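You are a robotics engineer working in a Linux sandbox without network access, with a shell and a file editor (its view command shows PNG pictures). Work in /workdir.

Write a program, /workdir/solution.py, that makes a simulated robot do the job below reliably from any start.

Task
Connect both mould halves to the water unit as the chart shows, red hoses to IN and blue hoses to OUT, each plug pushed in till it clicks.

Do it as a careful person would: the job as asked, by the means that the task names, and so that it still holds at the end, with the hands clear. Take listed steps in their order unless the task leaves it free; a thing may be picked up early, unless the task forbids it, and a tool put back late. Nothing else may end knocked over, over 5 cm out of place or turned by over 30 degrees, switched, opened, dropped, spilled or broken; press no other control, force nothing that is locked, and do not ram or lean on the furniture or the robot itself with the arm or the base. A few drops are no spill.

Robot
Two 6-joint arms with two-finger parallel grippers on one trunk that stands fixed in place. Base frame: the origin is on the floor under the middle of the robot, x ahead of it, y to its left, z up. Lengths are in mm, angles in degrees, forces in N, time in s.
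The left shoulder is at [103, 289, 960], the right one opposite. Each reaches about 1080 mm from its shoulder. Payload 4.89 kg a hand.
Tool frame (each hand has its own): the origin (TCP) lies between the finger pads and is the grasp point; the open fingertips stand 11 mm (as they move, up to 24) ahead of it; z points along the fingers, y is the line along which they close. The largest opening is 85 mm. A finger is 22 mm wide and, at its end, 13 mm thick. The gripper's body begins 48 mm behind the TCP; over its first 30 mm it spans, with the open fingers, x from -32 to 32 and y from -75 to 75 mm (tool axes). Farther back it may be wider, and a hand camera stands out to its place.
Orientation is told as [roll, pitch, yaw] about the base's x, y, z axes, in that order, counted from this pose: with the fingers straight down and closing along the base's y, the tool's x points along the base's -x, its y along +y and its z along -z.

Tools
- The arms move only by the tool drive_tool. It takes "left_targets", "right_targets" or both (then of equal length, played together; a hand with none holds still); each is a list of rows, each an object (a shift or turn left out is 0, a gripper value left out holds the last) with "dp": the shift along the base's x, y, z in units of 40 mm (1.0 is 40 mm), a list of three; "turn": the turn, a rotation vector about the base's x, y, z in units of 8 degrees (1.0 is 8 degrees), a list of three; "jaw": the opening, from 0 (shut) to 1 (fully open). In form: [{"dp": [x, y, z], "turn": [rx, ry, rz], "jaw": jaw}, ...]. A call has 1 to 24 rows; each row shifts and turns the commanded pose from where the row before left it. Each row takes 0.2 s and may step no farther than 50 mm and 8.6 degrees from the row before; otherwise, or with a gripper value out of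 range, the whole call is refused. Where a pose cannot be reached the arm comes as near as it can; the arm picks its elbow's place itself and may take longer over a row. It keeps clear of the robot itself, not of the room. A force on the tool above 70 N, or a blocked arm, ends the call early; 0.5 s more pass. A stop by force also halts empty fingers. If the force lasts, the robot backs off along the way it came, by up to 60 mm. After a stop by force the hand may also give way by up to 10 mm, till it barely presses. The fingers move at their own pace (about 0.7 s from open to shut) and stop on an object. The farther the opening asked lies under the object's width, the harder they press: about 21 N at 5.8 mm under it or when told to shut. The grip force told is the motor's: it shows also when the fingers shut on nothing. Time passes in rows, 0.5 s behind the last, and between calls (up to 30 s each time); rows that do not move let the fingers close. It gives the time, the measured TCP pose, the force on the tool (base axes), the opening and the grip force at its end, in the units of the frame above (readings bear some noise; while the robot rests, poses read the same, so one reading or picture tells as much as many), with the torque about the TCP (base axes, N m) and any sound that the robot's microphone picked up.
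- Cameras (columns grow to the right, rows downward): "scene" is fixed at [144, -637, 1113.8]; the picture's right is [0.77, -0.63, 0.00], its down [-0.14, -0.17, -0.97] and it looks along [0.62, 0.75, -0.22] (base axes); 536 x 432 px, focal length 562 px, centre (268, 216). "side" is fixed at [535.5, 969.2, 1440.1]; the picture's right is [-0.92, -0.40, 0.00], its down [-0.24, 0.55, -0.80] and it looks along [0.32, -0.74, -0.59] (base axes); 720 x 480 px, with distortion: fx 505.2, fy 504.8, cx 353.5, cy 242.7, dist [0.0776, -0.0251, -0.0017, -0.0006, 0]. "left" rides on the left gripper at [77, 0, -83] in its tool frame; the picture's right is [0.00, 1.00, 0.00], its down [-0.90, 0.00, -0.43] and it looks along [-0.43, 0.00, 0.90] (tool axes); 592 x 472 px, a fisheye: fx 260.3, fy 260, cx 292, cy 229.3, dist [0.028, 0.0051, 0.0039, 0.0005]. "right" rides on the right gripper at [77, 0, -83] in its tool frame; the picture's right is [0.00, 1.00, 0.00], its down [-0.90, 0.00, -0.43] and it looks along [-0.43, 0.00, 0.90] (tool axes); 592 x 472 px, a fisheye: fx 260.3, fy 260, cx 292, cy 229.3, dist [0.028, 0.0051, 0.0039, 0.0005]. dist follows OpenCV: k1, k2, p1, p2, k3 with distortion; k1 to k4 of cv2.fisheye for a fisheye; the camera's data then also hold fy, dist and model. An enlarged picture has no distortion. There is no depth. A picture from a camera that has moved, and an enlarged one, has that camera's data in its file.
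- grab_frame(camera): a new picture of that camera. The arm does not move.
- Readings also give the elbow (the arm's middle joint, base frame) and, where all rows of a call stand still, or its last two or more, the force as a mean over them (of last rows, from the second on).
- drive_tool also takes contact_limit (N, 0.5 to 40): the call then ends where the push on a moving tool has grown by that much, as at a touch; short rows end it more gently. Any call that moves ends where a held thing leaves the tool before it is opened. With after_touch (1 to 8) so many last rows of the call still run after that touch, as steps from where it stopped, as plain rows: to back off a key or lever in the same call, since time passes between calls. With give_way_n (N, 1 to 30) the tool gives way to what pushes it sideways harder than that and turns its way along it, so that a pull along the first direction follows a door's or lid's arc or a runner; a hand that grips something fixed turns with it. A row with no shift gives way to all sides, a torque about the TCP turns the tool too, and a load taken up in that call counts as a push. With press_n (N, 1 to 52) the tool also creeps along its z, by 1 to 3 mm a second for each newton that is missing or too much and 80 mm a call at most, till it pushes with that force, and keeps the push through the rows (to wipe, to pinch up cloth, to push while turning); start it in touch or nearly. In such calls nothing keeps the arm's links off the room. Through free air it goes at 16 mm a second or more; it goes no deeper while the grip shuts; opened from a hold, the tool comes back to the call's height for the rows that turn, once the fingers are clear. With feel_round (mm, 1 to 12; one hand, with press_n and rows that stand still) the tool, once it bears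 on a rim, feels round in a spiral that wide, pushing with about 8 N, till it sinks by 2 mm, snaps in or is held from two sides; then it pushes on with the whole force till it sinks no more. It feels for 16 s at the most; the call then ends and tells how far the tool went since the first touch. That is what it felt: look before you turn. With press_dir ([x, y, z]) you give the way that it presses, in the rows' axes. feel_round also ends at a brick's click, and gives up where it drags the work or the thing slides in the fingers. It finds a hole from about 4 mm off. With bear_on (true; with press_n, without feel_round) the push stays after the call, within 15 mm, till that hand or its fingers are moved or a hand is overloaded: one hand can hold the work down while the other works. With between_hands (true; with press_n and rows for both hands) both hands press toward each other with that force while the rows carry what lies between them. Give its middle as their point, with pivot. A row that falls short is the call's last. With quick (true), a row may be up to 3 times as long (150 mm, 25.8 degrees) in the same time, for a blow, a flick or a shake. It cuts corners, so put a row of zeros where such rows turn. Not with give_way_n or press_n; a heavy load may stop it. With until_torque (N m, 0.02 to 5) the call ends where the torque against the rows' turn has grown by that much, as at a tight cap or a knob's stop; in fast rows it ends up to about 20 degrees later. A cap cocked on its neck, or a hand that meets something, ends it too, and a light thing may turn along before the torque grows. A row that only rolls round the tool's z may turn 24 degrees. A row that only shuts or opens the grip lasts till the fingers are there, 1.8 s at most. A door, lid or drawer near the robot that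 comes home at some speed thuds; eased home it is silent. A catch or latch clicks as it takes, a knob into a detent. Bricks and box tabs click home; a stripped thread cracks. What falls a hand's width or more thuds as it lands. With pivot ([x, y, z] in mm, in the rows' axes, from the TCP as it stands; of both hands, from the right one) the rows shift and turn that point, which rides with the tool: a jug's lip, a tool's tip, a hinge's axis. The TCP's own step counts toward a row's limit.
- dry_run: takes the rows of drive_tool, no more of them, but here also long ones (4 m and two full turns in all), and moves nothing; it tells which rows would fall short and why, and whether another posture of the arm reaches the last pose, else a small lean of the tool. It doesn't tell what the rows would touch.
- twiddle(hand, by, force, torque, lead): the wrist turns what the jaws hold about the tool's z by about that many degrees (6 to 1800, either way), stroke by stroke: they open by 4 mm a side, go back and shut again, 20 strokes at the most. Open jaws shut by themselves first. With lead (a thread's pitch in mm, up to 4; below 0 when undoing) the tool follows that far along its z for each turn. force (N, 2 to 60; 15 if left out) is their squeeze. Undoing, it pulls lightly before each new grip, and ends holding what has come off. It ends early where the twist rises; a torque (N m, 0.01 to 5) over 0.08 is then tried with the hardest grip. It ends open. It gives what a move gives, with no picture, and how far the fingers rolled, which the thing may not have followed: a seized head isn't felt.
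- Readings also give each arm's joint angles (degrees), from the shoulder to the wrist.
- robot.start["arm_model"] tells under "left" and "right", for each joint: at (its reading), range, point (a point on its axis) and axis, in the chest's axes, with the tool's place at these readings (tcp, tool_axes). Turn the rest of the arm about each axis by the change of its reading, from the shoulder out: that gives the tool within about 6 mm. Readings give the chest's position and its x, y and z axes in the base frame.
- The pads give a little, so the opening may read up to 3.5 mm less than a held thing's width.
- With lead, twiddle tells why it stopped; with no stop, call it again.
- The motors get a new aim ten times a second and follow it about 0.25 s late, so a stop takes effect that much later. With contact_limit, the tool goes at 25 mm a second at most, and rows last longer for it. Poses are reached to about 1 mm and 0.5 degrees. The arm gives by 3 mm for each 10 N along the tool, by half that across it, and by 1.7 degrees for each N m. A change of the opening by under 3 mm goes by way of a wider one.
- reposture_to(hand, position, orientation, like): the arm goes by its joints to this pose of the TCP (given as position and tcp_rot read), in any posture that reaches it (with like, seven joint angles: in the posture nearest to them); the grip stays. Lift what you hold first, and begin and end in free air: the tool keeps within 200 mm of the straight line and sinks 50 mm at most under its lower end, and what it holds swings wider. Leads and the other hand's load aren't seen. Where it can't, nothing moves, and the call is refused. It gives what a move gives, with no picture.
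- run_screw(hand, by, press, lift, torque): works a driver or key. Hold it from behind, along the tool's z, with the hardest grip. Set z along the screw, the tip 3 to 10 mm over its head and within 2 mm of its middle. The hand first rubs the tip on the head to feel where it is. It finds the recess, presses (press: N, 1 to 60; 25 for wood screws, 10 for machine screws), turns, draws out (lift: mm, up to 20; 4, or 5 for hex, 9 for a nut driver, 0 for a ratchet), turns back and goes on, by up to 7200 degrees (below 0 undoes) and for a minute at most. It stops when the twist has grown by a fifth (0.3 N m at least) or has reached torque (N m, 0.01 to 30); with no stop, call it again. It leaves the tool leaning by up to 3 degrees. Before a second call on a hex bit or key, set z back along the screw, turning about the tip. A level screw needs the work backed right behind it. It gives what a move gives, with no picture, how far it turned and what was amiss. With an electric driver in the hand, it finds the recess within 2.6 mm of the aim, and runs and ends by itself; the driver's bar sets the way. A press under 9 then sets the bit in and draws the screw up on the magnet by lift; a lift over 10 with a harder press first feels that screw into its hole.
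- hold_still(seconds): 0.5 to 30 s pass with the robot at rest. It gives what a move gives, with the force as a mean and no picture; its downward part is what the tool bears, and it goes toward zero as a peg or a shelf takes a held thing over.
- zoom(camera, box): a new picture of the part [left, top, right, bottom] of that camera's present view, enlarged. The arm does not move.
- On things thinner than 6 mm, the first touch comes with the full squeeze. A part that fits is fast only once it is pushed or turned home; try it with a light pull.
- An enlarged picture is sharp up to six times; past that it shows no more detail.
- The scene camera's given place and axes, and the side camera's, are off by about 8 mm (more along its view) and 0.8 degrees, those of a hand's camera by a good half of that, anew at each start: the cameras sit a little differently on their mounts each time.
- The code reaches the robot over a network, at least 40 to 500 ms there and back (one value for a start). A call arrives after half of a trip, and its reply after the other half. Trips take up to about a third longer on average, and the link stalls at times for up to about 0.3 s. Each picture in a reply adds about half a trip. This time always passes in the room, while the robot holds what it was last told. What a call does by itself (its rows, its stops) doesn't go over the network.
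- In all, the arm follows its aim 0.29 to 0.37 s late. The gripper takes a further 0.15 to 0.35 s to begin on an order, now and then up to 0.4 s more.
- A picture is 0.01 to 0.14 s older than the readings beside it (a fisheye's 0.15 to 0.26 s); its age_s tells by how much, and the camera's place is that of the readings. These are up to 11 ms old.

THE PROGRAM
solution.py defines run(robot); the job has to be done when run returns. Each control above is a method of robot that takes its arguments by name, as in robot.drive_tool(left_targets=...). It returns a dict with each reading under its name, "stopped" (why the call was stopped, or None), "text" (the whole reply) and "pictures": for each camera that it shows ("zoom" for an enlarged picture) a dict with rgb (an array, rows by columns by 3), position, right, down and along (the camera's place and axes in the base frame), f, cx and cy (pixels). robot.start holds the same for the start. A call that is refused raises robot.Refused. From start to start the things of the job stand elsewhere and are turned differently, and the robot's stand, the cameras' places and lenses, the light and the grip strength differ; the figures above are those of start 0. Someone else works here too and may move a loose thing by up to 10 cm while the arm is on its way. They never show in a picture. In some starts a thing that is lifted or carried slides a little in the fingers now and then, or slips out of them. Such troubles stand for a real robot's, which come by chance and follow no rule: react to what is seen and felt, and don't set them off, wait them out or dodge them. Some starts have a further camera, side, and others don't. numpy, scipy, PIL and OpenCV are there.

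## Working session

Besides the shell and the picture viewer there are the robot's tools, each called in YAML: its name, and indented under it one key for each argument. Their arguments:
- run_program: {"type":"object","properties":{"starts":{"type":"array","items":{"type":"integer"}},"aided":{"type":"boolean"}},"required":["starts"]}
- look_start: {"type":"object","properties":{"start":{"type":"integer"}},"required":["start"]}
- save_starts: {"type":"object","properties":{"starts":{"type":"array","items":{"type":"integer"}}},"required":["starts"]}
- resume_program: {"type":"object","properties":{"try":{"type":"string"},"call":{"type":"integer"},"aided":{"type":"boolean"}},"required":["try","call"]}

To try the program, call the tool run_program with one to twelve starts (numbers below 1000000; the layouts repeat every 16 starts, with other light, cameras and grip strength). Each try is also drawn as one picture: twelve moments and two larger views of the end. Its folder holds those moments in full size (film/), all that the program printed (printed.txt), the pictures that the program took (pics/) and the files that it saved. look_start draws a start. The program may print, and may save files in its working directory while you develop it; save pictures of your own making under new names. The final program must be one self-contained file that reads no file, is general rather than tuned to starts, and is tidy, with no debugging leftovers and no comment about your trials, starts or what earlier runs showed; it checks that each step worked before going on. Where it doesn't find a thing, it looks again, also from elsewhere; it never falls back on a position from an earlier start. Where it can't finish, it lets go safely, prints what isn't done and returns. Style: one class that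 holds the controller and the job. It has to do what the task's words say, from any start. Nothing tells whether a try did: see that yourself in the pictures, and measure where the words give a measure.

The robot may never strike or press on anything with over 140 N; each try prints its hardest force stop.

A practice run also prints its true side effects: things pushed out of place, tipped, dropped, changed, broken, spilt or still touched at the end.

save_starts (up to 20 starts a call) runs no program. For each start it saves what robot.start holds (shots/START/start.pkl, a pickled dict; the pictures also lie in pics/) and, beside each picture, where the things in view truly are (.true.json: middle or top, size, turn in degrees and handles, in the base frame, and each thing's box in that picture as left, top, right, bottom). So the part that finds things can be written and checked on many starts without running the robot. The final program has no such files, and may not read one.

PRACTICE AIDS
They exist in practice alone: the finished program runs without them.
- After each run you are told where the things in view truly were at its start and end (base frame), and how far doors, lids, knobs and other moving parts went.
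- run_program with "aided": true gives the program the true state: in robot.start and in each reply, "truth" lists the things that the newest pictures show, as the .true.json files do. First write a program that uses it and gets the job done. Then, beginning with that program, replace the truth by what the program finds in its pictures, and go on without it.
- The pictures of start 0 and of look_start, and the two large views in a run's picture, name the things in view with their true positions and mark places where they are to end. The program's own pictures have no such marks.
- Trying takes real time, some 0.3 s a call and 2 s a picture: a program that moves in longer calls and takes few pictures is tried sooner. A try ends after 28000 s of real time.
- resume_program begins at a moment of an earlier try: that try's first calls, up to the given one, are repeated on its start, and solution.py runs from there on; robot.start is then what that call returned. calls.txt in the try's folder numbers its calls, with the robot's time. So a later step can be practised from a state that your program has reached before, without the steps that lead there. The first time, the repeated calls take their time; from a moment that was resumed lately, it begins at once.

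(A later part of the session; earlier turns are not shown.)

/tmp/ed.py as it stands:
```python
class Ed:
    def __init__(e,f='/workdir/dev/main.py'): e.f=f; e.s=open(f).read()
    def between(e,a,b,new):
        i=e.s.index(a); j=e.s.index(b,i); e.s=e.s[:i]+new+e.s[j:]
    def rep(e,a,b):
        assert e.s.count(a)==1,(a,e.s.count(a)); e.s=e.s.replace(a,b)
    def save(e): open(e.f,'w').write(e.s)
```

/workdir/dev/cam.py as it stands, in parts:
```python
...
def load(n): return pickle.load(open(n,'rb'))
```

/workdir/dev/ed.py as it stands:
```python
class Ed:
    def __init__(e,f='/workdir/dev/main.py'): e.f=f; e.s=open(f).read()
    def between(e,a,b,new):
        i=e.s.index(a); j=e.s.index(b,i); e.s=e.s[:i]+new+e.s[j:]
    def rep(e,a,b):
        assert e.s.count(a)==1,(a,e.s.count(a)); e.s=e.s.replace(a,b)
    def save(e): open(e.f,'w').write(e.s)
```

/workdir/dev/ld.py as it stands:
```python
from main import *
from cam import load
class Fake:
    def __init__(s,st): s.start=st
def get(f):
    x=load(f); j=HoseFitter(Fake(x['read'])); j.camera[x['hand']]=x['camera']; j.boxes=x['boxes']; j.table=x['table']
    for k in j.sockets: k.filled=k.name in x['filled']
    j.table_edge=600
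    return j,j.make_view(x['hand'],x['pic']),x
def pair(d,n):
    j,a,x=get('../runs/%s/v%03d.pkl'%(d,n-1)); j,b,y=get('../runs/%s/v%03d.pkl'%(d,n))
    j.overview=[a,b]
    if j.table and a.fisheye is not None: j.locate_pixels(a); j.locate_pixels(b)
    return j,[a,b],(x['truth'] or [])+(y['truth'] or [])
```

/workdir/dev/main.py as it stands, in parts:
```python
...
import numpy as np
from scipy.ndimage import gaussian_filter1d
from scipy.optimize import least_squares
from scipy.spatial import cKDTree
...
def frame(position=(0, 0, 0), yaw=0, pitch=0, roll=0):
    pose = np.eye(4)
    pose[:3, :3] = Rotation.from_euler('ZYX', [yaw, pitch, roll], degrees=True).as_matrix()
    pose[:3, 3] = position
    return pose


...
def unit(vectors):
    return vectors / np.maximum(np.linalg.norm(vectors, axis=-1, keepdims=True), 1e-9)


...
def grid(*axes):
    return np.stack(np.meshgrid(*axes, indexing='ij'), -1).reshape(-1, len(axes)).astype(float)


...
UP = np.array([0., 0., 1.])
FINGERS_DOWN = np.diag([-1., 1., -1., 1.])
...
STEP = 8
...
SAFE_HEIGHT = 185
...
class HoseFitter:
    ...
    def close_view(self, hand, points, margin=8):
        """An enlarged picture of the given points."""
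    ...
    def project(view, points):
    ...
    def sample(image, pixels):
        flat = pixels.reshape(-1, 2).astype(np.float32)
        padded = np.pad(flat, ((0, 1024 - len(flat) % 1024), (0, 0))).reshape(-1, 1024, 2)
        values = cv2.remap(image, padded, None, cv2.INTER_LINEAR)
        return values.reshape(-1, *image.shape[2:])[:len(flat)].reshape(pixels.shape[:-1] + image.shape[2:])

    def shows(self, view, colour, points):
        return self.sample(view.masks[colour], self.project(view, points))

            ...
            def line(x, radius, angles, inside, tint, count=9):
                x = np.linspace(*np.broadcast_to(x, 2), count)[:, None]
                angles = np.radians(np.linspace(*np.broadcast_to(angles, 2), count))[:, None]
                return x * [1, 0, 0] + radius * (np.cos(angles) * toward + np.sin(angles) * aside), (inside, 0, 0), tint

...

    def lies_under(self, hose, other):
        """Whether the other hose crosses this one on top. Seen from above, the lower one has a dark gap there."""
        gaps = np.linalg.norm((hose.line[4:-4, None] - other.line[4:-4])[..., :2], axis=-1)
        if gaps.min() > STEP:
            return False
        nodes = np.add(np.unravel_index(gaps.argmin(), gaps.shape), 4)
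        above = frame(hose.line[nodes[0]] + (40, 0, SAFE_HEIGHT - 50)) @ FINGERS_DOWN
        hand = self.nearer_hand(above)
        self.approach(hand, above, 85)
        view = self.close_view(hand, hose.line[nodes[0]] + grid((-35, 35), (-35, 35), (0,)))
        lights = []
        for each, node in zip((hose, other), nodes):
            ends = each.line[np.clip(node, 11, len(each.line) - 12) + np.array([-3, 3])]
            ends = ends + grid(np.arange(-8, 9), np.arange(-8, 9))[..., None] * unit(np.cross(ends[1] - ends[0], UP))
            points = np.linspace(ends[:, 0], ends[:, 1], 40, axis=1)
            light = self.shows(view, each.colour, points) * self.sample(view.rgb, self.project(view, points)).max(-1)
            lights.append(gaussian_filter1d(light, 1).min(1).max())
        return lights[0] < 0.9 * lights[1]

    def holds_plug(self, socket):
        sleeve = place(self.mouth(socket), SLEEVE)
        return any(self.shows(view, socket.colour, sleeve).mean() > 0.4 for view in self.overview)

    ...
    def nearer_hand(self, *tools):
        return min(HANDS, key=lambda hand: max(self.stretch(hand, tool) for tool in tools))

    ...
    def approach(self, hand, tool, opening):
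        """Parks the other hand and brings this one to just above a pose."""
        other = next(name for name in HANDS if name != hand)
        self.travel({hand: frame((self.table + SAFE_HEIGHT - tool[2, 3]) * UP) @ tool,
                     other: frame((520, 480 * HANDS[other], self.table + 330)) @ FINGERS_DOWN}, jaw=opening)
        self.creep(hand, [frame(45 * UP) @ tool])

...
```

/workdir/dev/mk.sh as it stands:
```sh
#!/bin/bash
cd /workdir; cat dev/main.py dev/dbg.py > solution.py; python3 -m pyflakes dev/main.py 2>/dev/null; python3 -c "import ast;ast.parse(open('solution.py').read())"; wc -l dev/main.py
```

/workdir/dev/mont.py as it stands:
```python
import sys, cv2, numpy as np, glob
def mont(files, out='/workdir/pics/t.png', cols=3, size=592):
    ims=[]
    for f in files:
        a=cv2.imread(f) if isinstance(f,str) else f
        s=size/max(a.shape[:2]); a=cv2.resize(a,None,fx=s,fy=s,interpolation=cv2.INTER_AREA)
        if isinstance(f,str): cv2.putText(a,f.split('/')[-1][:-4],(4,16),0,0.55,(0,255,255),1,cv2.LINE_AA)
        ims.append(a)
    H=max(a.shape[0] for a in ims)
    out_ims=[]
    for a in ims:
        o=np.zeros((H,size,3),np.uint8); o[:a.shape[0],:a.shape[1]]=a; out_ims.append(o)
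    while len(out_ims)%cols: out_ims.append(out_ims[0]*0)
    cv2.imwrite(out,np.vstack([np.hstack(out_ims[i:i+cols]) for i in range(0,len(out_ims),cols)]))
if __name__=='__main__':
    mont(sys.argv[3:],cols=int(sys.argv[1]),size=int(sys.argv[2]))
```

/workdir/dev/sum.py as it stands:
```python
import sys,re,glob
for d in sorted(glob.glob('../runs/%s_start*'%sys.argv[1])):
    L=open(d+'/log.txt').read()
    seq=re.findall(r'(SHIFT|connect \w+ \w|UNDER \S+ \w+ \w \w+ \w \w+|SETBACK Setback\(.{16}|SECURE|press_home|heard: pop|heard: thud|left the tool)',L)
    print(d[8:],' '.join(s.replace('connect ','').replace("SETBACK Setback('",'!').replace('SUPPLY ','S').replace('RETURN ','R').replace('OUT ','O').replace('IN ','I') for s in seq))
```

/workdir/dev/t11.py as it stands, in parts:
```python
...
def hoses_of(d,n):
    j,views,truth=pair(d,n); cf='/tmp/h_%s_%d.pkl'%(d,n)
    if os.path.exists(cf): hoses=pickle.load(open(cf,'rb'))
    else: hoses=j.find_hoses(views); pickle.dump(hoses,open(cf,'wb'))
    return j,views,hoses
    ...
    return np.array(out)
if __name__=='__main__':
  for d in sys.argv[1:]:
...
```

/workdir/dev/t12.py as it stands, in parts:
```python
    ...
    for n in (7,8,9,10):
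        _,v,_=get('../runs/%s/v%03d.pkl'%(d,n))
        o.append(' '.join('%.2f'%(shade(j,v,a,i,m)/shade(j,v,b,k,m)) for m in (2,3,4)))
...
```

```bash
cd /workdir/dev; cat > t16.py <<'E'
from t11 import *
from mont import mont
CASES=[('022_start103',29,30),('022_start111',26,27),('022_start119',28,29),('022_start127',36,37),('022_start71',29,30),('022_start79',27,28),('022_start79',31,36),('022_start79',39,40),('022_start87',29,30),('022_start95',26,27)]
def cases():
  for d,n,z in CASES:
    j,views,hoses=hoses_of(d,n)
    hoses.sort(key=lambda hose: -hose.line[:, 0].mean())
    _,view,_=get('../runs/%s/v%03d.pkl'%(d,z))
    yield d,z,j,view,hoses[0],hoses[1]
if __name__=='__main__':
  ims=[]
  for d,z,j,view,hose,other in cases():
    gaps = np.linalg.norm((hose.line[4:-4, None] - other.line[4:-4])[..., :2], axis=-1)
    nodes = np.add(np.unravel_index(gaps.argmin(), gaps.shape), 4)
    im=np.clip(view.rgb/np.percentile(view.rgb,99)*255,0,255).astype(np.uint8)[...,::-1].copy()
    lights=[]
    for each, node,c in zip((hose, other), nodes,((0,255,0),(255,255,0))):
        ends = each.line[np.clip(node, 11, len(each.line) - 12) + np.array([-3, 3])]
        ends = ends + grid(np.arange(-8, 9), np.arange(-8, 9))[..., None] * unit(np.cross(ends[1] - ends[0], UP))
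        points = np.linspace(ends[:, 0], ends[:, 1], 40, axis=1)
        light = j.shows(view, each.colour, points) * j.sample(view.rgb, j.project(view, points)).max(-1)
        L=gaussian_filter1d(light, 1).min(1); lights.append(L.max())
        p=j.project(view,points[L.argmax()]).astype(int); cv2.line(im,tuple(p[0]),tuple(p[-1]),c,1)
    print(d,z,nodes,len(hose.line),np.round(lights,2),view.rgb.shape)
    cv2.putText(im,'%s %.2f'%(d[4:],lights[0]/lights[1]),(4,20),0,0.7,(0,255,255),2); ims.append(im)
  mont(ims,cols=4,size=400)
E
python3 t16.py
```

```text
022_start103 30 [15  7] 61 [0.73 0.82] (592, 592, 3)
022_start111 27 [23  7] 61 [0.53 0.  ] (592, 592, 3)
022_start119 29 [13  8] 62 [0.61 0.95] (592, 592, 3)
022_start127 37 [21  8] 61 [0.53 0.93] (592, 592, 3)
022_start71 30 [13  7] 62 [0.61 0.06] (592, 592, 3)
022_start79 28 [21  7] 61 [0.55 0.  ] (592, 592, 3)
022_start79 36 [22  7] 61 [0.55 0.  ] (592, 592, 3)
022_start79 40 [21  7] 61 [0.54 0.01] (592, 592, 3)
022_start87 30 [12  8] 62 [0.61 0.95] (592, 592, 3)
022_start95 27 [21  8] 62 [0.5 0.9] (592, 592, 3)
```

View /workdir/pics/t.png

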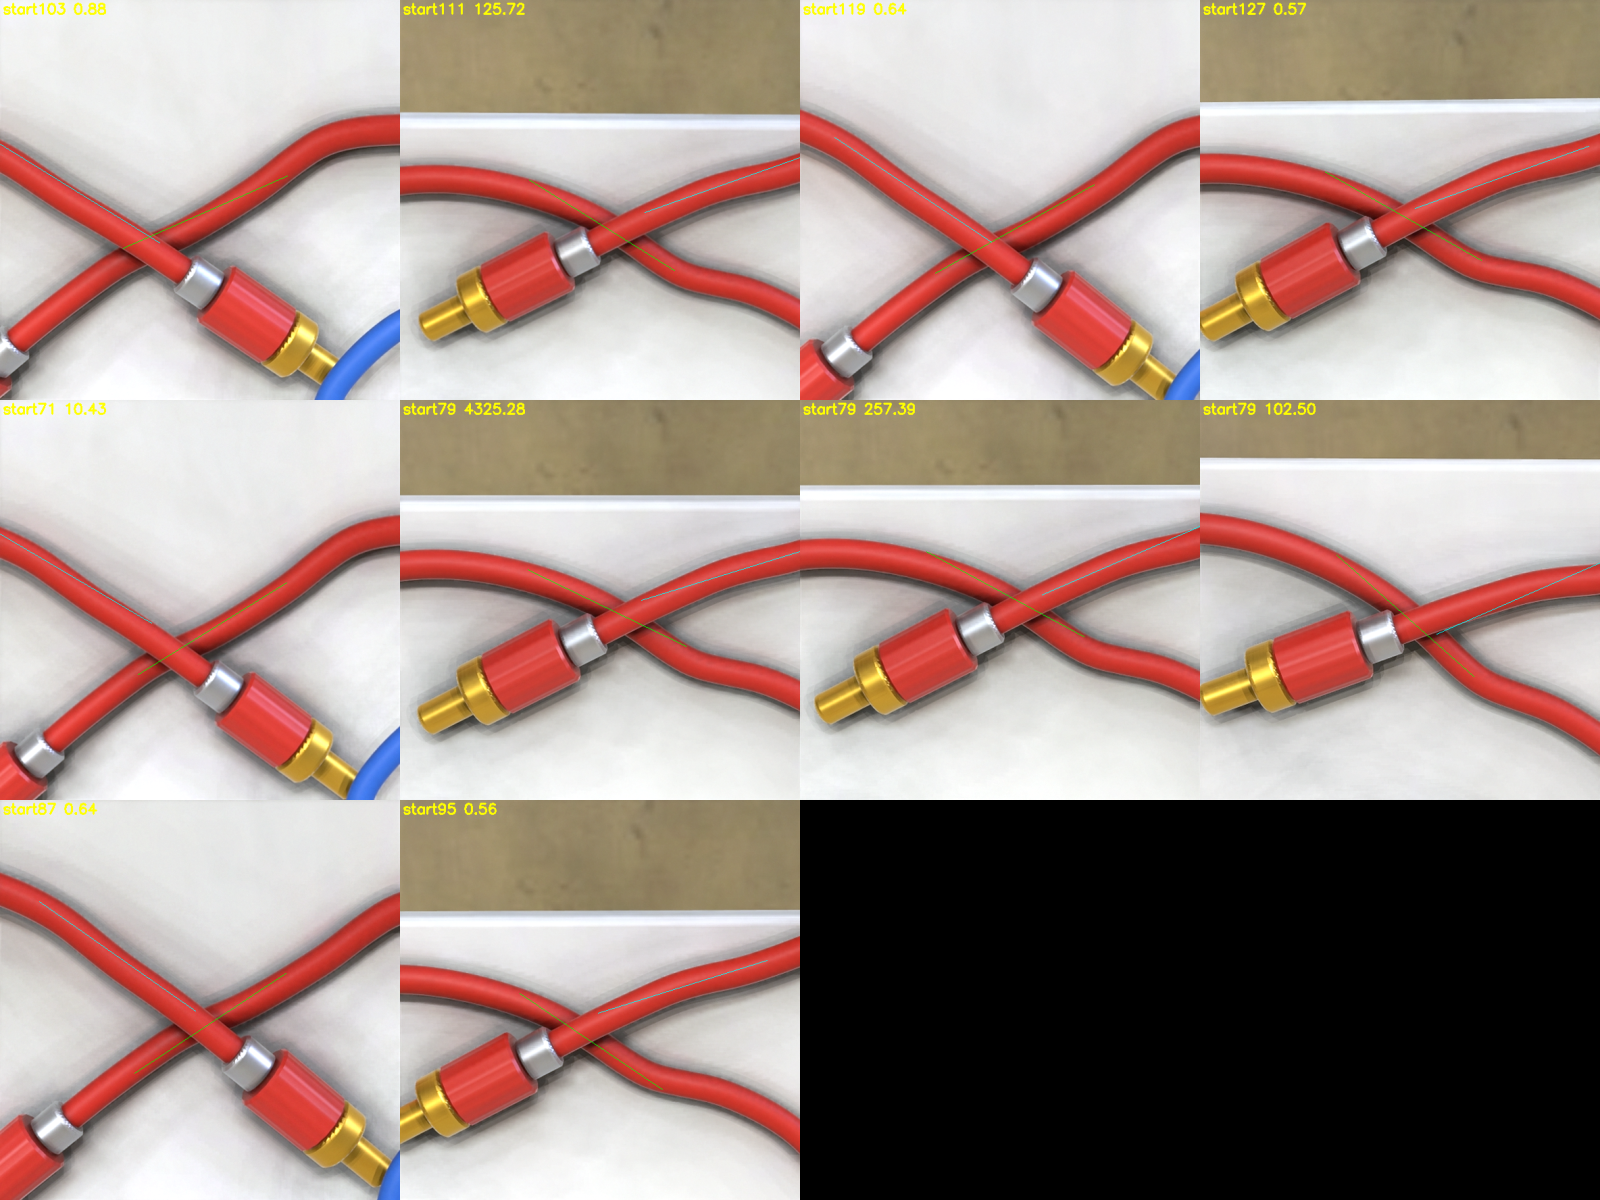

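```bash
cd /workdir/dev; python3 - <<'E'
from ed import Ed
e=Ed()
e.rep("from scipy.ndimage import gaussian_filter1d\n","from scipy.ndimage import gaussian_filter1d, maximum_filter1d\n")
e.between("    def lies_under(self","    def holds_plug(",'''    def light_along(self, view, hose, node):
        """How light the darkest spot is on the lightest way along a piece of hose."""
        piece = hose.line[max(node - 4, 8):min(node + 5, len(hose.line) - 8)]
        middles = np.linspace(piece[:-1], piece[1:], 2 * STEP, axis=1).reshape(-1, 1, 3)
        strip = middles + np.arange(-9, 9.1, 0.5)[:, None] * unit(np.cross(piece[-1] - piece[0], UP))
        lights = self.shows(view, hose.colour, strip) * self.sample(view.rgb, self.project(view, strip)).max(-1)
        best = lights[0]
        for light in lights:
            best = np.minimum(maximum_filter1d(best, 3), light)
        return best.max()

    def lies_under(self, hose, other):
        """Whether the other hose crosses this one on top. Seen from above, the lower one has a dark gap there."""
        gaps = np.linalg.norm((hose.line[6:-6, None] - other.line[6:-6])[..., :2], axis=-1)
        if gaps.min() > STEP:
            return False
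        node, other_node = np.add(np.unravel_index(gaps.argmin(), gaps.shape), 6)
        above = frame(hose.line[node] + (40, 0, SAFE_HEIGHT - 50)) @ FINGERS_DOWN
        hand = self.nearer_hand(above)
        self.approach(hand, above, 85)
        view = self.close_view(hand, hose.line[node] + grid((-45, 45), (-45, 45), (0,)))
        return self.light_along(view, hose, node) < 0.88 * self.light_along(view, other, other_node)

''')
e.save()
E
cat > t17.py <<'E'
from t16 import *
def nodes(a,b):
    gaps = np.linalg.norm((a.line[6:-6, None] - b.line[6:-6])[..., :2], axis=-1)
    return np.add(np.unravel_index(gaps.argmin(), gaps.shape), 6)
for d,z,j,view,a,b in cases():
    i,k=nodes(a,b); print(d,i,k,'%.2f %.2f'%(j.light_along(view,a,i),j.light_along(view,b,k)))
for s in (71,7,55,79,15,63):
    d='021_start%d'%s
    j,views,hoses=hoses_of(d,6); a,b=hoses[:2]; i,k=nodes(a,b)
    o=[]
    for n in (7,8,9,10):
        _,v,_=get('../runs/%s/v%03d.pkl'%(d,n)); o.append('%.2f/%.2f'%(j.light_along(v,a,i),j.light_along(v,b,k)))
    print(s,a.socket.name,b.socket.name,i,k,o)
E
python3 t17.py
```

```text
022_start103 15 7 0.44 0.96
022_start111 23 7 0.43 0.94
022_start119 13 8 0.45 0.96
022_start127 21 8 0.41 0.99
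022_start71 13 7 0.45 0.94
022_start79 21 7 0.42 0.97
022_start79 22 7 0.44 0.96
022_start79 21 7 0.42 0.97
022_start87 12 8 0.47 0.95
022_start95 21 8 0.35 0.94
71 SUPPLY A SUPPLY B 12 7 ['0.55/0.44', '0.32/0.94', '0.43/0.96', '0.62/0.72']
7 SUPPLY A SUPPLY B 11 8 ['0.57/0.90', '0.30/0.91', '0.40/0.95', '0.62/0.94']
55 SUPPLY A SUPPLY B 13 7 ['0.54/0.91', '0.32/0.93', '0.40/0.95', '0.60/0.94']
79 SUPPLY A SUPPLY B 8 22 ['1.19/0.31', '0.95/0.39', '0.96/0.41', '0.96/0.61']
15 SUPPLY A SUPPLY B 7 22 ['0.91/0.22', '0.92/0.35', '0.97/0.36', '0.97/0.62']
63 SUPPLY A SUPPLY B 7 22 ['0.94/0.22', '0.94/0.33', '0.97/0.38', '0.96/0.61']
```

```bash
cd /workdir/dev; sed -i 's/< 0.88 \* self.light_along/< 0.8 * self.light_along/' main.py; ./mk.sh; cp main.py main_026.py
```

```text
1150 dev/main.py
```

run_program:
  starts: [128,129,130,131,133,134,135,136,138,140,141,143]
  aided: true

```text
start 128: the program ran to its end; ended at 470 s after 170 calls; force stops 0; side effects: none; picture: runs/026_start128/film.png
truly, at the start (base frame, mm): red hose middle [629.0, 321.0, 745.0]; red hose plug middle [699.0, 127.0, 749.0], turned -138.0 degrees; red hose plug middle [673.0, 522.0, 749.0], turned -34.0 degrees; blue hose middle [771.0, 367.0, 745.0]; blue hose plug middle [811.0, 194.0, 749.0], turned -145.0 degrees; blue hose plug middle [831.0, 535.0, 749.0], turned -41.0 degrees; red hose middle [724.0, -90.0, 745.0]; red hose plug middle [781.0, 108.0, 749.0], turned -38.0 degrees; red hose plug middle [780.0, -288.0, 749.0], turned -142.0 degrees; blue hose middle [781.0, -81.0, 745.0]; blue hose plug middle [818.0, 94.0, 749.0], turned -34.0 degrees; blue hose plug middle [844.0, -247.0, 749.0], turned -138.0 degrees
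truly, at the end (base frame, mm): red hose middle [737.0, 275.0, 760.0]; red hose plug middle [851.0, 167.0, 772.0], turned -90.0 degrees; red hose plug middle [833.0, 386.0, 772.0], turned -93.0 degrees; blue hose middle [740.0, 269.0, 767.0]; blue hose plug middle [851.0, 220.0, 772.0], turned -88.0 degrees; blue hose plug middle [831.0, 326.0, 772.0], turned -93.0 degrees; red hose middle [753.0, 9.0, 760.0]; red hose plug middle [851.0, 113.0, 772.0], turned -90.0 degrees; red hose plug middle [871.0, -92.0, 772.0], turned -92.0 degrees; blue hose middle [760.0, 9.0, 765.0]; blue hose plug middle [851.0, 59.0, 772.0], turned -92.0 degrees; blue hose plug middle [873.0, -33.0, 772.0], turned -90.0 degrees; mould half middle [930.0, 377.0, 780.0], turned -92.0 degrees; mould half middle [968.0, -90.0, 780.0], turned -92.0 degrees; water unit middle [948.0, 140.0, 805.0], turned -90.0 degrees; hose chart middle [1157.0, 423.0, 873.0], turned -90.0 degrees
All eight plugs are clicked in.
t=469 pics=43 tries=8

start 129: the program ran to its end; ended at 643 s after 211 calls; force stops 0; side effects: none; picture: runs/026_start129/film.png
truly, at the start (base frame, mm): red hose middle [622.0, 305.0, 745.0]; red hose plug middle [682.0, 108.0, 749.0], turned -141.0 degrees; red hose plug middle [675.0, 504.0, 749.0], turned -37.0 degrees; blue hose middle [759.0, 380.0, 745.0]; blue hose plug middle [808.0, 208.0, 749.0], turned -143.0 degrees; blue hose plug middle [811.0, 550.0, 749.0], turned -39.0 degrees; red hose middle [719.0, -155.0, 745.0]; red hose plug middle [744.0, 49.0, 749.0], turned -29.0 degrees; red hose plug middle [806.0, -342.0, 749.0], turned -133.0 degrees; blue hose middle [750.0, -51.0, 748.0]; blue hose plug middle [798.0, 122.0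, 749.0], turned -37.0 degrees; blue hose plug middle [800.0, -220.0, 749.0], turned -142.0 degrees; mould half middle [913.0, 375.0, 780.0], turned -95.0 degrees; water unit middle [948.0, 140.0, 805.0], turned -90.0 degrees
truly, at the end (base frame, mm): red hose middle [729.0, 274.0, 767.0]; red hose plug middle [851.0, 167.0, 772.0], turned -90.0 degrees; red hose plug middle [817.0, 388.0, 772.0], turned -94.0 degrees; blue hose middle [732.0, 268.0, 763.0]; blue hose plug middle [851.0, 220.0, 772.0], turned -89.0 degrees; blue hose plug middle [812.0, 328.0, 772.0], turned -95.0 degrees; red hose middle [753.0, 12.0, 760.0]; red hose plug middle [851.0, 113.0, 772.0], turned -90.0 degrees; red hose plug middle [872.0, -92.0, 772.0], turned -97.0 degrees; blue hose middle [764.0, 5.0, 768.0]; blue hose plug middle [851.0, 59.0, 772.0], turned -92.0 degrees; blue hose plug middle [880.0, -33.0, 772.0], turned -96.0 degrees; mould half middle [913.0, 375.0, 780.0], turned -95.0 degrees; mould half middle [969.0, -99.0, 780.0], turned -97.0 degrees; water unit middle [948.0, 140.0, 805.0], turned -90.0 degrees; hose chart middle [1164.0, 447.0, 873.0], turned -94.0 degrees
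Trying again, as the hand met something or lost the plug
shift; shift; All eight plugs are clicked in.
t=642 pics=54 tries=11

start 130: the program ran to its end; ended at 631 s after 226 calls; force stops 0; side effects: none; picture: runs/026_start130/film.png
truly, at the start (base frame, mm): red hose middle [682.0, 312.0, 745.0]; red hose plug middle [711.0, 108.0, 749.0], turned -150.0 degrees; red hose plug middle [765.0, 500.0, 749.0], turned -46.0 degrees; blue hose middle [767.0, 320.0, 745.0]; blue hose plug middle [798.0, 145.0, 749.0], turned -148.0 degrees; blue hose plug middle [835.0, 484.0, 749.0], turned -44.0 degrees; red hose middle [699.0, -168.0, 745.0]; red hose plug middle [752.0, 31.0, 749.0], turned -37.0 degrees; red hose plug middle [759.0, -365.0, 749.0], turned -141.0 degrees; blue hose middle [781.0, -170.0, 745.0]; blue hose plug middle [824.0, 3.0, 749.0], turned -36.0 degrees; blue hose plug middle [837.0, -339.0, 749.0], turned -140.0 degrees
truly, at the end (base frame, mm): red hose middle [724.0, 212.0, 761.0]; red hose plug middle [851.0, 117.0, 772.0], turned -90.0 degrees; red hose plug middle [811.0, 322.0, 772.0], turned -90.0 degrees; blue hose middle [730.0, 206.0, 768.0]; blue hose plug middle [851.0, 170.0, 772.0], turned -87.0 degrees; blue hose plug middle [811.0, 263.0, 772.0], turned -91.0 degrees; red hose middle [727.0, -39.0, 760.0]; red hose plug middle [851.0, 63.0, 772.0], turned -90.0 degrees; red hose plug middle [813.0, -154.0, 772.0], turned -90.0 degrees; blue hose middle [731.0, -33.0, 768.0]; blue hose plug middle [851.0, 9.0, 772.0], turned -92.0 degrees; blue hose plug middle [813.0, -94.0, 772.0], turned -89.0 degrees; mould half middle [908.0, 318.0, 780.0], turned -90.0 degrees; mould half middle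 [910.0, -149.0, 780.0], turned -90.0 degrees; water unit middle [948.0, 90.0, 805.0], turned -90.0 degrees; hose chart middle [1150.0, 437.0, 873.0], turned -87.0 degrees
shift; shift; shift; shift; All eight plugs are clicked in.
t=630 pics=57 tries=12

start 131: the program ran to its end; ended at 665 s after 245 calls; force stops 0; side effects: none; picture: runs/026_start131/film.png
truly, at the start (base frame, mm): red hose middle [702.0, 408.0, 745.0]; red hose plug middle [745.0, 206.0, 749.0], turned -146.0 degrees; red hose plug middle [773.0, 601.0, 749.0], turned -42.0 degrees; blue hose middle [791.0, 429.0, 745.0]; blue hose plug middle [820.0, 253.0, 749.0], turned -149.0 degrees; blue hose plug middle [861.0, 592.0, 749.0], turned -45.0 degrees; red hose middle [658.0, -111.0, 745.0]; red hose plug middle [683.0, 94.0, 749.0], turned -29.0 degrees; red hose plug middle [745.0, -297.0, 749.0], turned -133.0 degrees; blue hose middle [762.0, -131.0, 745.0]; blue hose plug middle [801.0, 43.0, 749.0], turned -34.0 degrees; blue hose plug middle [824.0, -298.0, 749.0], turned -138.0 degrees; mould half middle [957.0, 390.0, 780.0], turned -89.0 degrees
truly, at the end (base frame, mm): red hose middle [750.0, 281.0, 760.0]; red hose plug middle [851.0, 167.0, 772.0], turned -90.0 degrees; red hose plug middle [860.0, 393.0, 772.0], turned -89.0 degrees; blue hose middle [755.0, 278.0, 768.0]; blue hose plug middle [851.0, 220.0, 772.0], turned -89.0 degrees; blue hose plug middle [861.0, 334.0, 772.0], turned -90.0 degrees; red hose middle [763.0, 28.0, 759.0]; red hose plug middle [851.0, 113.0, 772.0], turned -91.0 degrees; red hose plug middle [892.0, -75.0, 772.0], turned -117.0 degrees; blue hose middle [791.0, 16.0, 760.0]; blue hose plug middle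 [851.0, 59.0, 772.0], turned -92.0 degrees; blue hose plug middle [920.0, -22.0, 772.0], turned -115.0 degrees; mould half middle [957.0, 390.0, 780.0], turned -89.0 degrees; mould half middle [980.0, -116.0, 780.0], turned -118.0 degrees; water unit middle [948.0, 140.0, 805.0], turned -90.0 degrees; hose chart middle [1175.0, 430.0, 873.0], turned -92.0 degrees
shift; Trying again, as there is no room for the fingers
shift; Trying again, as there is no room for the fingers
shift; shift; shift; Trying again, as there is no room for the fingers
shift; All eight plugs are clicked in.
t=664 pics=71 tries=14

start 133: the program ran to its end; ended at 637 s after 223 calls; force stops 0; side effects: none; picture: runs/026_start133/film.png
truly, at the start (base frame, mm): red hose middle [651.0, 293.0, 745.0]; red hose plug middle [693.0, 91.0, 749.0], turned -146.0 degrees; red hose plug middle [721.0, 486.0, 749.0], turned -42.0 degrees; blue hose middle [767.0, 341.0, 745.0]; blue hose plug middle [814.0, 169.0, 749.0], turned -143.0 degrees; blue hose plug middle [821.0, 511.0, 749.0], turned -39.0 degrees; red hose middle [727.0, -145.0, 745.0]; red hose plug middle [783.0, 53.0, 749.0], turned -38.0 degrees; red hose plug middle [783.0, -343.0, 749.0], turned -142.0 degrees; blue hose middle [768.0, -145.0, 745.0]; blue hose plug middle [818.0, 26.0, 749.0], turned -38.0 degrees; blue hose plug middle [818.0, -316.0, 749.0], turned -142.0 degrees
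truly, at the end (base frame, mm): red hose middle [733.0, 215.0, 761.0]; red hose plug middle [851.0, 117.0, 772.0], turned -90.0 degrees; red hose plug middle [830.0, 325.0, 772.0], turned -88.0 degrees; blue hose middle [740.0, 211.0, 768.0]; blue hose plug middle [851.0, 170.0, 772.0], turned -88.0 degrees; blue hose plug middle [832.0, 265.0, 772.0], turned -89.0 degrees; red hose middle [716.0, -36.0, 764.0]; red hose plug middle [851.0, 62.0, 772.0], turned -89.0 degrees; red hose plug middle [795.0, -141.0, 772.0], turned -91.0 degrees; blue hose middle [725.0, -17.0, 765.0]; blue hose plug middle [851.0, 9.0, 772.0], turned -93.0 degrees; blue hose plug middle [796.0, -81.0, 772.0], turned -90.0 degrees; mould half middle [892.0, -138.0, 780.0], turned -91.0 degrees; mould half middle [927.0, 323.0, 780.0], turned -88.0 degrees; water unit middle [948.0, 90.0, 805.0], turned -90.0 degrees; hose chart middle [1175.0, 344.0, 873.0], turned -89.0 degrees
shift; shift; shift; All eight plugs are clicked in.
t=636 pics=55 tries=11

start 134: the program ran to its end; ended at 450 s after 169 calls; force stops 0; side effects: none; picture: runs/026_start134/film.png
truly, at the start (base frame, mm): red hose middle [662.0, 362.0, 745.0]; red hose plug middle [708.0, 161.0, 749.0], turned -145.0 degrees; red hose plug middle [728.0, 557.0, 749.0], turned -41.0 degrees; blue hose middle [765.0, 407.0, 745.0]; blue hose plug middle [827.0, 240.0, 749.0], turned -138.0 degrees; blue hose plug middle [803.0, 581.0, 749.0], turned -34.0 degrees; red hose middle [714.0, -57.0, 745.0]; red hose plug middle [777.0, 139.0, 749.0], turned -40.0 degrees; red hose plug middle [765.0, -257.0, 749.0], turned -144.0 degrees; blue hose middle [779.0, -96.0, 745.0]; blue hose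 plug middle [815.0, 78.0, 749.0], turned -33.0 degrees; blue hose plug middle [843.0, -263.0, 749.0], turned -137.0 degrees
truly, at the end (base frame, mm): red hose middle [747.0, 320.0, 760.0]; red hose plug middle [861.0, 218.0, 772.0], turned -89.0 degrees; red hose plug middle [847.0, 435.0, 772.0], turned -85.0 degrees; blue hose middle [755.0, 317.0, 764.0]; blue hose plug middle [860.0, 271.0, 772.0], turned -88.0 degrees; blue hose plug middle [853.0, 376.0, 772.0], turned -86.0 degrees; red hose middle [749.0, 63.0, 758.0]; red hose plug middle [861.0, 164.0, 772.0], turned -89.0 degrees; red hose plug middle [852.0, -49.0, 772.0], turned -96.0 degrees; blue hose middle [757.0, 66.0, 766.0]; blue hose plug middle [861.0, 111.0, 772.0], turned -92.0 degrees; blue hose plug middle [858.0, 10.0, 772.0], turned -95.0 degrees; mould half middle [944.0, 440.0, 780.0], turned -85.0 degrees; mould half middle [949.0, -54.0, 780.0], turned -96.0 degrees; water unit middle [958.0, 192.0, 805.0], turned -89.0 degrees; hose chart middle [1162.0, 510.0, 873.0], turned -91.0 degrees
All eight plugs are clicked in.
t=449 pics=42 tries=8

start 135: the program ran to its end; ended at 506 s after 183 calls; force stops 0; side effects: none; picture: runs/026_start135/film.png
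truly, at the start (base frame, mm): red hose middle [653.0, 303.0, 745.0]; red hose plug middle [712.0, 106.0, 749.0], turned -141.0 degrees; red hose plug middle [709.0, 502.0, 749.0], turned -37.0 degrees; blue hose middle [804.0, 392.0, 745.0]; blue hose plug middle [815.0, 214.0, 749.0], turned -155.0 degrees; blue hose plug middle [890.0, 547.0, 749.0], turned -51.0 degrees; red hose middle [643.0, -8.0, 747.0]; red hose plug middle [692.0, 192.0, 750.0], turned -37.0 degrees; red hose plug middle [710.0, -203.0, 749.0], turned -140.0 degrees; blue hose middle [767.0, -115.0, 745.0]; blue hose plug middle [817.0, 56.0, 749.0], turned -38.0 degrees; blue hose plug middle [818.0, -285.0, 749.0], turned -142.0 degrees
truly, at the end (base frame, mm): red hose middle [731.0, 258.0, 769.0]; red hose plug middle [851.0, 167.0, 772.0], turned -90.0 degrees; red hose plug middle [830.0, 371.0, 772.0], turned -83.0 degrees; blue hose middle [748.0, 241.0, 766.0]; blue hose plug middle [851.0, 220.0, 771.0], turned -88.0 degrees; blue hose plug middle [836.0, 311.0, 772.0], turned -85.0 degrees; red hose middle [759.0, 0.0, 759.0]; red hose plug middle [851.0, 113.0, 772.0], turned -90.0 degrees; red hose plug middle [878.0, -106.0, 772.0], turned -91.0 degrees; blue hose middle [764.0, 1.0, 765.0]; blue hose plug middle [851.0, 59.0, 772.0], turned -92.0 degrees; blue hose plug middle [879.0, -46.0, 772.0], turned -90.0 degrees; mould half middle [927.0, 377.0, 780.0], turned -83.0 degrees; mould half middle [975.0, -103.0, 780.0], turned -91.0 degrees; water unit middle [948.0, 140.0, 805.0], turned -90.0 degrees; hose chart middle [1171.0, 398.0, 873.0], turned -88.0 degrees
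shift; cross True; All eight plugs are clicked in.
t=505 pics=46 tries=9

start 136: the program ran to its end; ended at 526 s after 199 calls; force stops 0; side effects: none; picture: runs/026_start136/film.png
truly, at the start (base frame, mm): red hose middle [727.0, 375.0, 745.0]; red hose plug middle [784.0, 177.0, 749.0], turned -142.0 degrees; red hose plug middle [784.0, 573.0, 749.0], turned -38.0 degrees; blue hose middle [768.0, 375.0, 745.0]; blue hose plug middle [818.0, 204.0, 749.0], turned -142.0 degrees; blue hose plug middle [818.0, 546.0, 749.0], turned -38.0 degrees; red hose middle [644.0, 18.0, 745.0]; red hose plug middle [691.0, 219.0, 749.0], turned -35.0 degrees; red hose plug middle [711.0, -176.0, 749.0], turned -139.0 degrees; blue hose middle [754.0, -130.0, 745.0]; blue hose plug middle [816.0, 36.0, 749.0], turned -42.0 degrees; blue hose plug middle [791.0, -305.0, 749.0], turned -146.0 degrees
truly, at the end (base frame, mm): red hose middle [732.0, 259.0, 761.0]; red hose plug middle [851.0, 167.0, 772.0], turned -90.0 degrees; red hose plug middle [830.0, 372.0, 772.0], turned -81.0 degrees; blue hose middle [743.0, 257.0, 766.0]; blue hose plug middle [851.0, 220.0, 772.0], turned -88.0 degrees; blue hose plug middle [840.0, 313.0, 772.0], turned -83.0 degrees; red hose middle [757.0, 10.0, 759.0]; red hose plug middle [851.0, 113.0, 772.0], turned -90.0 degrees; red hose plug middle [878.0, -96.0, 772.0], turned -98.0 degrees; blue hose middle [768.0, 8.0, 765.0]; blue hose plug middle [851.0, 59.0, 772.0], turned -92.0 degrees; blue hose plug middle [887.0, -37.0, 772.0], turned -98.0 degrees; mould half middle [927.0, 383.0, 780.0], turned -81.0 degrees; mould half middle [975.0, -106.0, 780.0], turned -99.0 degrees; water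 unit middle [948.0, 140.0, 805.0], turned -90.0 degrees; hose chart middle [1159.0, 426.0, 873.0], turned -90.0 degrees
shift; All eight plugs are clicked in.
t=526 pics=53 tries=9

start 138: the program ran to its end; ended at 546 s after 187 calls; force stops 0; side effects: none; picture: runs/026_start138/film.png
truly, at the start (base frame, mm): red hose middle [638.0, 443.0, 745.0]; red hose plug middle [652.0, 237.0, 749.0], turned -154.0 degrees; red hose plug middle [736.0, 624.0, 749.0], turned -50.0 degrees; blue hose middle [831.0, 507.0, 745.0]; blue hose plug middle [826.0, 329.0, 749.0], turned -160.0 degrees; blue hose plug middle [932.0, 654.0, 749.0], turned -56.0 degrees; red hose middle [690.0, 59.0, 745.0]; red hose plug middle [766.0, 251.0, 749.0], turned -43.0 degrees; red hose plug middle [728.0, -143.0, 749.0], turned -147.0 degrees; blue hose middle [782.0, -9.0, 745.0]; blue hose plug middle [817.0, 165.0, 749.0], turned -33.0 degrees; blue hose plug middle [847.0, -175.0, 749.0], turned -137.0 degrees; mould half middle [950.0, 489.0, 780.0], turned -85.0 degrees
truly, at the end (base frame, mm): red hose middle [745.0, 373.0, 761.0]; red hose plug middle [851.0, 267.0, 772.0], turned -90.0 degrees; red hose plug middle [853.0, 486.0, 772.0], turned -85.0 degrees; blue hose middle [753.0, 370.0, 766.0]; blue hose plug middle [851.0, 320.0, 772.0], turned -88.0 degrees; blue hose plug middle [858.0, 426.0, 772.0], turned -86.0 degrees; red hose middle [741.0, 115.0, 760.0]; red hose plug middle [851.0, 213.0, 772.0], turned -90.0 degrees; red hose plug middle [848.0, 11.0, 772.0], turned -94.0 degrees; blue hose middle [749.0, 118.0, 767.0]; blue hose plug middle [851.0, 160.0, 772.0], turned -92.0 degrees; blue hose plug middle [852.0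, 70.0, 772.0], turned -93.0 degrees; mould half middle [945.0, 9.0, 780.0], turned -94.0 degrees; mould half middle [950.0, 489.0, 780.0], turned -85.0 degrees; water unit middle [948.0, 240.0, 805.0], turned -90.0 degrees
Trying again, as the hand met something or lost the plug
All eight plugs are clicked in.
t=545 pics=50 tries=9

start 140: the program ran to its end; ended at 456 s after 168 calls; force stops 0; side effects: none; picture: runs/026_start140/film.png
truly, at the start (base frame, mm): red hose middle [625.0, 286.0, 745.0]; red hose plug middle [683.0, 88.0, 749.0], turned -142.0 degrees; red hose plug middle [682.0, 484.0, 749.0], turned -38.0 degrees; blue hose middle [764.0, 377.0, 745.0]; blue hose plug middle [810.0, 205.0, 749.0], turned -144.0 degrees; blue hose plug middle [819.0, 547.0, 749.0], turned -40.0 degrees; red hose middle [695.0, -107.0, 745.0]; red hose plug middle [799.0, 70.0, 749.0], turned -53.0 degrees; red hose plug middle [700.0, -313.0, 749.0], turned -156.0 degrees; blue hose middle [769.0, -161.0, 745.0]; blue hose plug middle [810.0, 12.0, 749.0], turned -35.0 degrees; blue hose plug middle [827.0, -329.0, 749.0], turned -139.0 degrees
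truly, at the end (base frame, mm): red hose middle [748.0, 217.0, 759.0]; red hose plug middle [858.0, 115.0, 772.0], turned -91.0 degrees; red hose plug middle [853.0, 325.0, 772.0], turned -85.0 degrees; blue hose middle [757.0, 213.0, 765.0]; blue hose plug middle [859.0, 169.0, 772.0], turned -89.0 degrees; blue hose plug middle [859.0, 265.0, 772.0], turned -86.0 degrees; red hose middle [755.0, -41.0, 760.0]; red hose plug middle [857.0, 61.0, 772.0], turned -91.0 degrees; red hose plug middle [867.0, -153.0, 772.0], turned -98.0 degrees; blue hose middle [764.0, -41.0, 765.0]; blue hose plug middle [856.0, 8.0, 772.0], turned -93.0 degrees; blue hose plug middle [875.0, -94.0, 772.0], turned -97.0 degrees; mould half middle [951.0, 328.0, 780.0], turned -85.0 degrees; mould half middle [964.0, -161.0, 780.0], turned -98.0 degrees; water unit middle [955.0, 86.0, 805.0], turned -91.0 degrees; hose chart middle [1170.0, 408.0, 873.0], turned -94.0 degrees
All eight plugs are clicked in.
t=456 pics=42 tries=8

start 141: the program ran to its end; ended at 522 s after 173 calls; force stops 0; side effects: none; picture: runs/026_start141/film.png
truly, at the start (base frame, mm): red hose middle [616.0, 337.0, 745.0]; red hose plug middle [647.0, 134.0, 749.0], turned -149.0 degrees; red hose plug middle [698.0, 526.0, 749.0], turned -46.0 degrees; blue hose middle [760.0, 388.0, 745.0]; blue hose plug middle [801.0, 214.0, 749.0], turned -145.0 degrees; blue hose plug middle [819.0, 556.0, 749.0], turned -41.0 degrees; red hose middle [845.0, -207.0, 745.0]; red hose plug middle [839.0, -2.0, 749.0], turned -21.0 degrees; red hose plug middle [957.0, -381.0, 749.0], turned -125.0 degrees; blue hose middle [717.0, -62.0, 745.0]; blue hose plug middle [714.0,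 116.0, 749.0], turned -21.0 degrees; blue hose plug middle [816.0, -210.0, 749.0], turned -125.0 degrees
truly, at the end (base frame, mm): red hose middle [741.0, 258.0, 761.0]; red hose plug middle [864.0, 167.0, 772.0], turned -90.0 degrees; red hose plug middle [835.0, 372.0, 772.0], turned -81.0 degrees; blue hose middle [753.0, 255.0, 765.0]; blue hose plug middle [865.0, 220.0, 772.0], turned -88.0 degrees; blue hose plug middle [844.0, 313.0, 772.0], turned -82.0 degrees; red hose middle [774.0, 13.0, 764.0]; red hose plug middle [864.0, 113.0, 772.0], turned -91.0 degrees; red hose plug middle [899.0, -92.0, 772.0], turned -97.0 degrees; blue hose middle [785.0, 8.0, 760.0]; blue hose plug middle [863.0, 59.0, 772.0], turned -92.0 degrees; blue hose plug middle [906.0, -33.0, 772.0], turned -95.0 degrees; mould half middle [932.0, 383.0, 780.0], turned -81.0 degrees; mould half middle [995.0, -100.0, 780.0], turned -98.0 degrees; water unit middle [961.0, 139.0, 805.0], turned -91.0 degrees; hose chart middle [1169.0, 464.0, 873.0], turned -93.0 degrees
shift; All eight plugs are clicked in.
t=521 pics=44 tries=9

start 143: the program ran to its end; ended at 598 s after 205 calls; force stops 0; side effects: none; picture: runs/026_start143/film.png
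truly, at the start (base frame, mm): red hose middle [621.0, 201.0, 746.0]; red hose plug middle [643.0, -5.0, 750.0], turned -153.0 degrees; red hose plug middle [708.0, 389.0, 749.0], turned -47.0 degrees; blue hose middle [763.0, 327.0, 745.0]; blue hose plug middle [806.0, 154.0, 749.0], turned -144.0 degrees; blue hose plug middle [820.0, 495.0, 749.0], turned -40.0 degrees; red hose middle [635.0, -41.0, 745.0]; red hose plug middle [711.0, 151.0, 749.0], turned -44.0 degrees; red hose plug middle [671.0, -243.0, 749.0], turned -148.0 degrees; blue hose middle [765.0, -96.0, 745.0]; blue hose plug middle [817.0, 75.0, 749.0], turned -38.0 degrees; blue hose plug middle [814.0, -267.0, 749.0], turned -142.0 degrees
truly, at the end (base frame, mm): red hose middle [731.0, 217.0, 759.0]; red hose plug middle [853.0, 121.0, 772.0], turned -88.0 degrees; red hose plug middle [822.0, 333.0, 772.0], turned -86.0 degrees; blue hose middle [738.0, 214.0, 768.0]; blue hose plug middle [850.0, 174.0, 772.0], turned -85.0 degrees; blue hose plug middle [827.0, 274.0, 772.0], turned -87.0 degrees; red hose middle [750.0, -46.0, 760.0]; red hose plug middle [855.0, 67.0, 772.0], turned -87.0 degrees; red hose plug middle [857.0, -154.0, 772.0], turned -88.0 degrees; blue hose middle [754.0, -41.0, 766.0]; blue hose plug middle [857.0, 14.0, 772.0], turned -89.0 degrees; blue hose plug middle [855.0, -94.0, 772.0], turned -87.0 degrees; mould half middle [919.0, 335.0, 780.0], turned -86.0 degrees; mould half middle [954.0, -145.0, 780.0], turned -88.0 degrees; water unit middle [951.0, 98.0, 805.0], turned -88.0 degrees; hose chart middle [1169.0, 440.0, 873.0], turned -87.0 degrees
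cross True; shift; Trying again, as there is no room for the fingers
cross True; shift; shift; All eight plugs are clicked in.
t=597 pics=53 tries=11
```

```bash
cd /workdir/dev; python3 depth.py 026; python3 sum.py 026; ls ../pics | head -50; ls ../shots | tr '\n' ' '; cat mont.py; sed -n 1,40p cam.py
```

```text
12 [16.   16.02 16.   16.   16.   16.   15.93 16.03] [ 0  0  4 44  0]
026_start128 RB OB RA OA SB IB SA IA
026_start129 RA left the tool !the hand met so RB OB RA OA SHIFT SHIFT SB IB SA IA
026_start130 SHIFT RA OA SHIFT RB SHIFT OB SA IA SHIFT SB IB
026_start131 RA OA RB OB SHIFT !there is no roo SHIFT !there is no roo SHIFT SHIFT SHIFT !there is no roo SHIFT SB IB SA IA
026_start133 SHIFT SHIFT RA OA RB OB SHIFT SB IB SA IA
026_start134 RB OB RA OA SB IB SA IA
026_start135 RA OA RB SHIFT OB UNDER v028 SA SB True SB IB SA IA
026_start136 RA OA RB OB SA IA SHIFT SB IB
026_start138 RA OA RB OB SB IB SA left the tool !the hand met so SA IA
026_start140 RB OB RA OA SB IB SA IA
026_start141 RA OA RB OB SHIFT SB IB SA IA
026_start143 RB OB RA OA UNDER v023 SB SA True SHIFT !there is no roo UNDER v031 SB SA True SHIFT SA IA SHIFT SB IB
m_left.png
m_right.png
m_scene.png
m_side.png
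s13.png
s3.png
s4.png
s5.png
t.png
t71.png
t79.png
0 1 10 11 12 13 14 15 2 3 4 5 6 7 8 9 import sys, cv2, numpy as np, glob
def mont(files, out='/workdir/pics/t.png', cols=3, size=592):
    ims=[]
    for f in files:
        a=cv2.imread(f) if isinstance(f,str) else f
        s=size/max(a.shape[:2]); a=cv2.resize(a,None,fx=s,fy=s,interpolation=cv2.INTER_AREA)
        if isinstance(f,str): cv2.putText(a,f.split('/')[-1][:-4],(4,16),0,0.55,(0,255,255),1,cv2.LINE_AA)
        ims.append(a)
    H=max(a.shape[0] for a in ims)
    out_ims=[]
    for a in ims:
        o=np.zeros((H,size,3),np.uint8); o[:a.shape[0],:a.shape[1]]=a; out_ims.append(o)
    while len(out_ims)%cols: out_ims.append(out_ims[0]*0)
    cv2.imwrite(out,np.vstack([np.hstack(out_ims[i:i+cols]) for i in range(0,len(out_ims),cols)]))
if __name__=='__main__':
    mont(sys.argv[3:],cols=int(sys.argv[1]),size=int(sys.argv[2]))
import numpy as np, cv2, pickle
def rays(pic, uv):
    uv=np.asarray(uv,float).reshape(-1,2)
    x=(uv[:,0]-pic['cx'])/pic['f']; y=(uv[:,1]-pic['cy'])/pic.get('fy',pic['f'])
    if pic.get('model')=='fisheye':
        k=pic['dist']; rd=np.hypot(x,y); t=rd.copy()
        for _ in range(8):
            t2=t*t; t=rd/(1+t2*(k[0]+t2*(k[1]+t2*(k[2]+t2*k[3]))))
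        s=np.sin(t)/np.maximum(rd,1e-9); d=np.stack([x*s,y*s,np.cos(t)],1)
    else:
        d=np.stack([x,y,np.ones_like(x)],1); d/=np.linalg.norm(d,axis=1)[:,None]
    return d@np.array([pic['right'],pic['down'],pic['along']])
def proj(pic,P):
    c=(np.asarray(P,float)-pic['position'])@np.array([pic['right'],pic['down'],pic['along']]).T
    if pic.get('model')=='fisheye':
        k=pic['dist']; r=np.hypot(c[...,0],c[...,1]); t=np.arctan2(r,c[...,2]); t2=t*t
        s=t*(1+t2*(k[0]+t2*(k[1]+t2*(k[2]+t2*k[3]))))/np.maximum(r,1e-9)
    else: s=1/c[...,2]
    return np.stack([pic['cx']+pic['f']*c[...,0]*s,pic['cy']+pic.get('fy',pic['f'])*c[...,1]*s],-1)
def plane(pic,o,u,v,nu,nv,res):
    a,b=np.meshgrid(np.arange(nu)*res,np.arange(nv)*res)
    P=np.array(o)+a[...,None]*np.array(u)+b[...,None]*np.array(v)
    uv=proj(pic,P).astype(np.float32)
    return cv2.remap(pic['rgb'],uv[...,0],uv[...,1],cv2.INTER_CUBIC)
def load(n): return pickle.load(open(n,'rb'))
```

```bash
cd /workdir/dev; python3 - <<'E'
import glob,numpy as np,cv2
from cam import *
from mont import mont
ims=[]
runs=sorted(glob.glob('../runs/026_start*'))+['../runs/025_start%d'%s for s in (4,9,11,14)]
for d in runs:
    best=None
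    for f in sorted(glob.glob(d+'/v00[1-4].pkl')):
        x=load(f)
        if x['hand']=='left' and best is None: best=x
    im=best['pic']['rgb'][...,::-1].copy()
    cv2.putText(im,d[12:],(4,20),0,0.7,(0,255,255),2); ims.append(im[:400])
mont(ims,cols=4,size=480)
E
```

```text
(no output)
```

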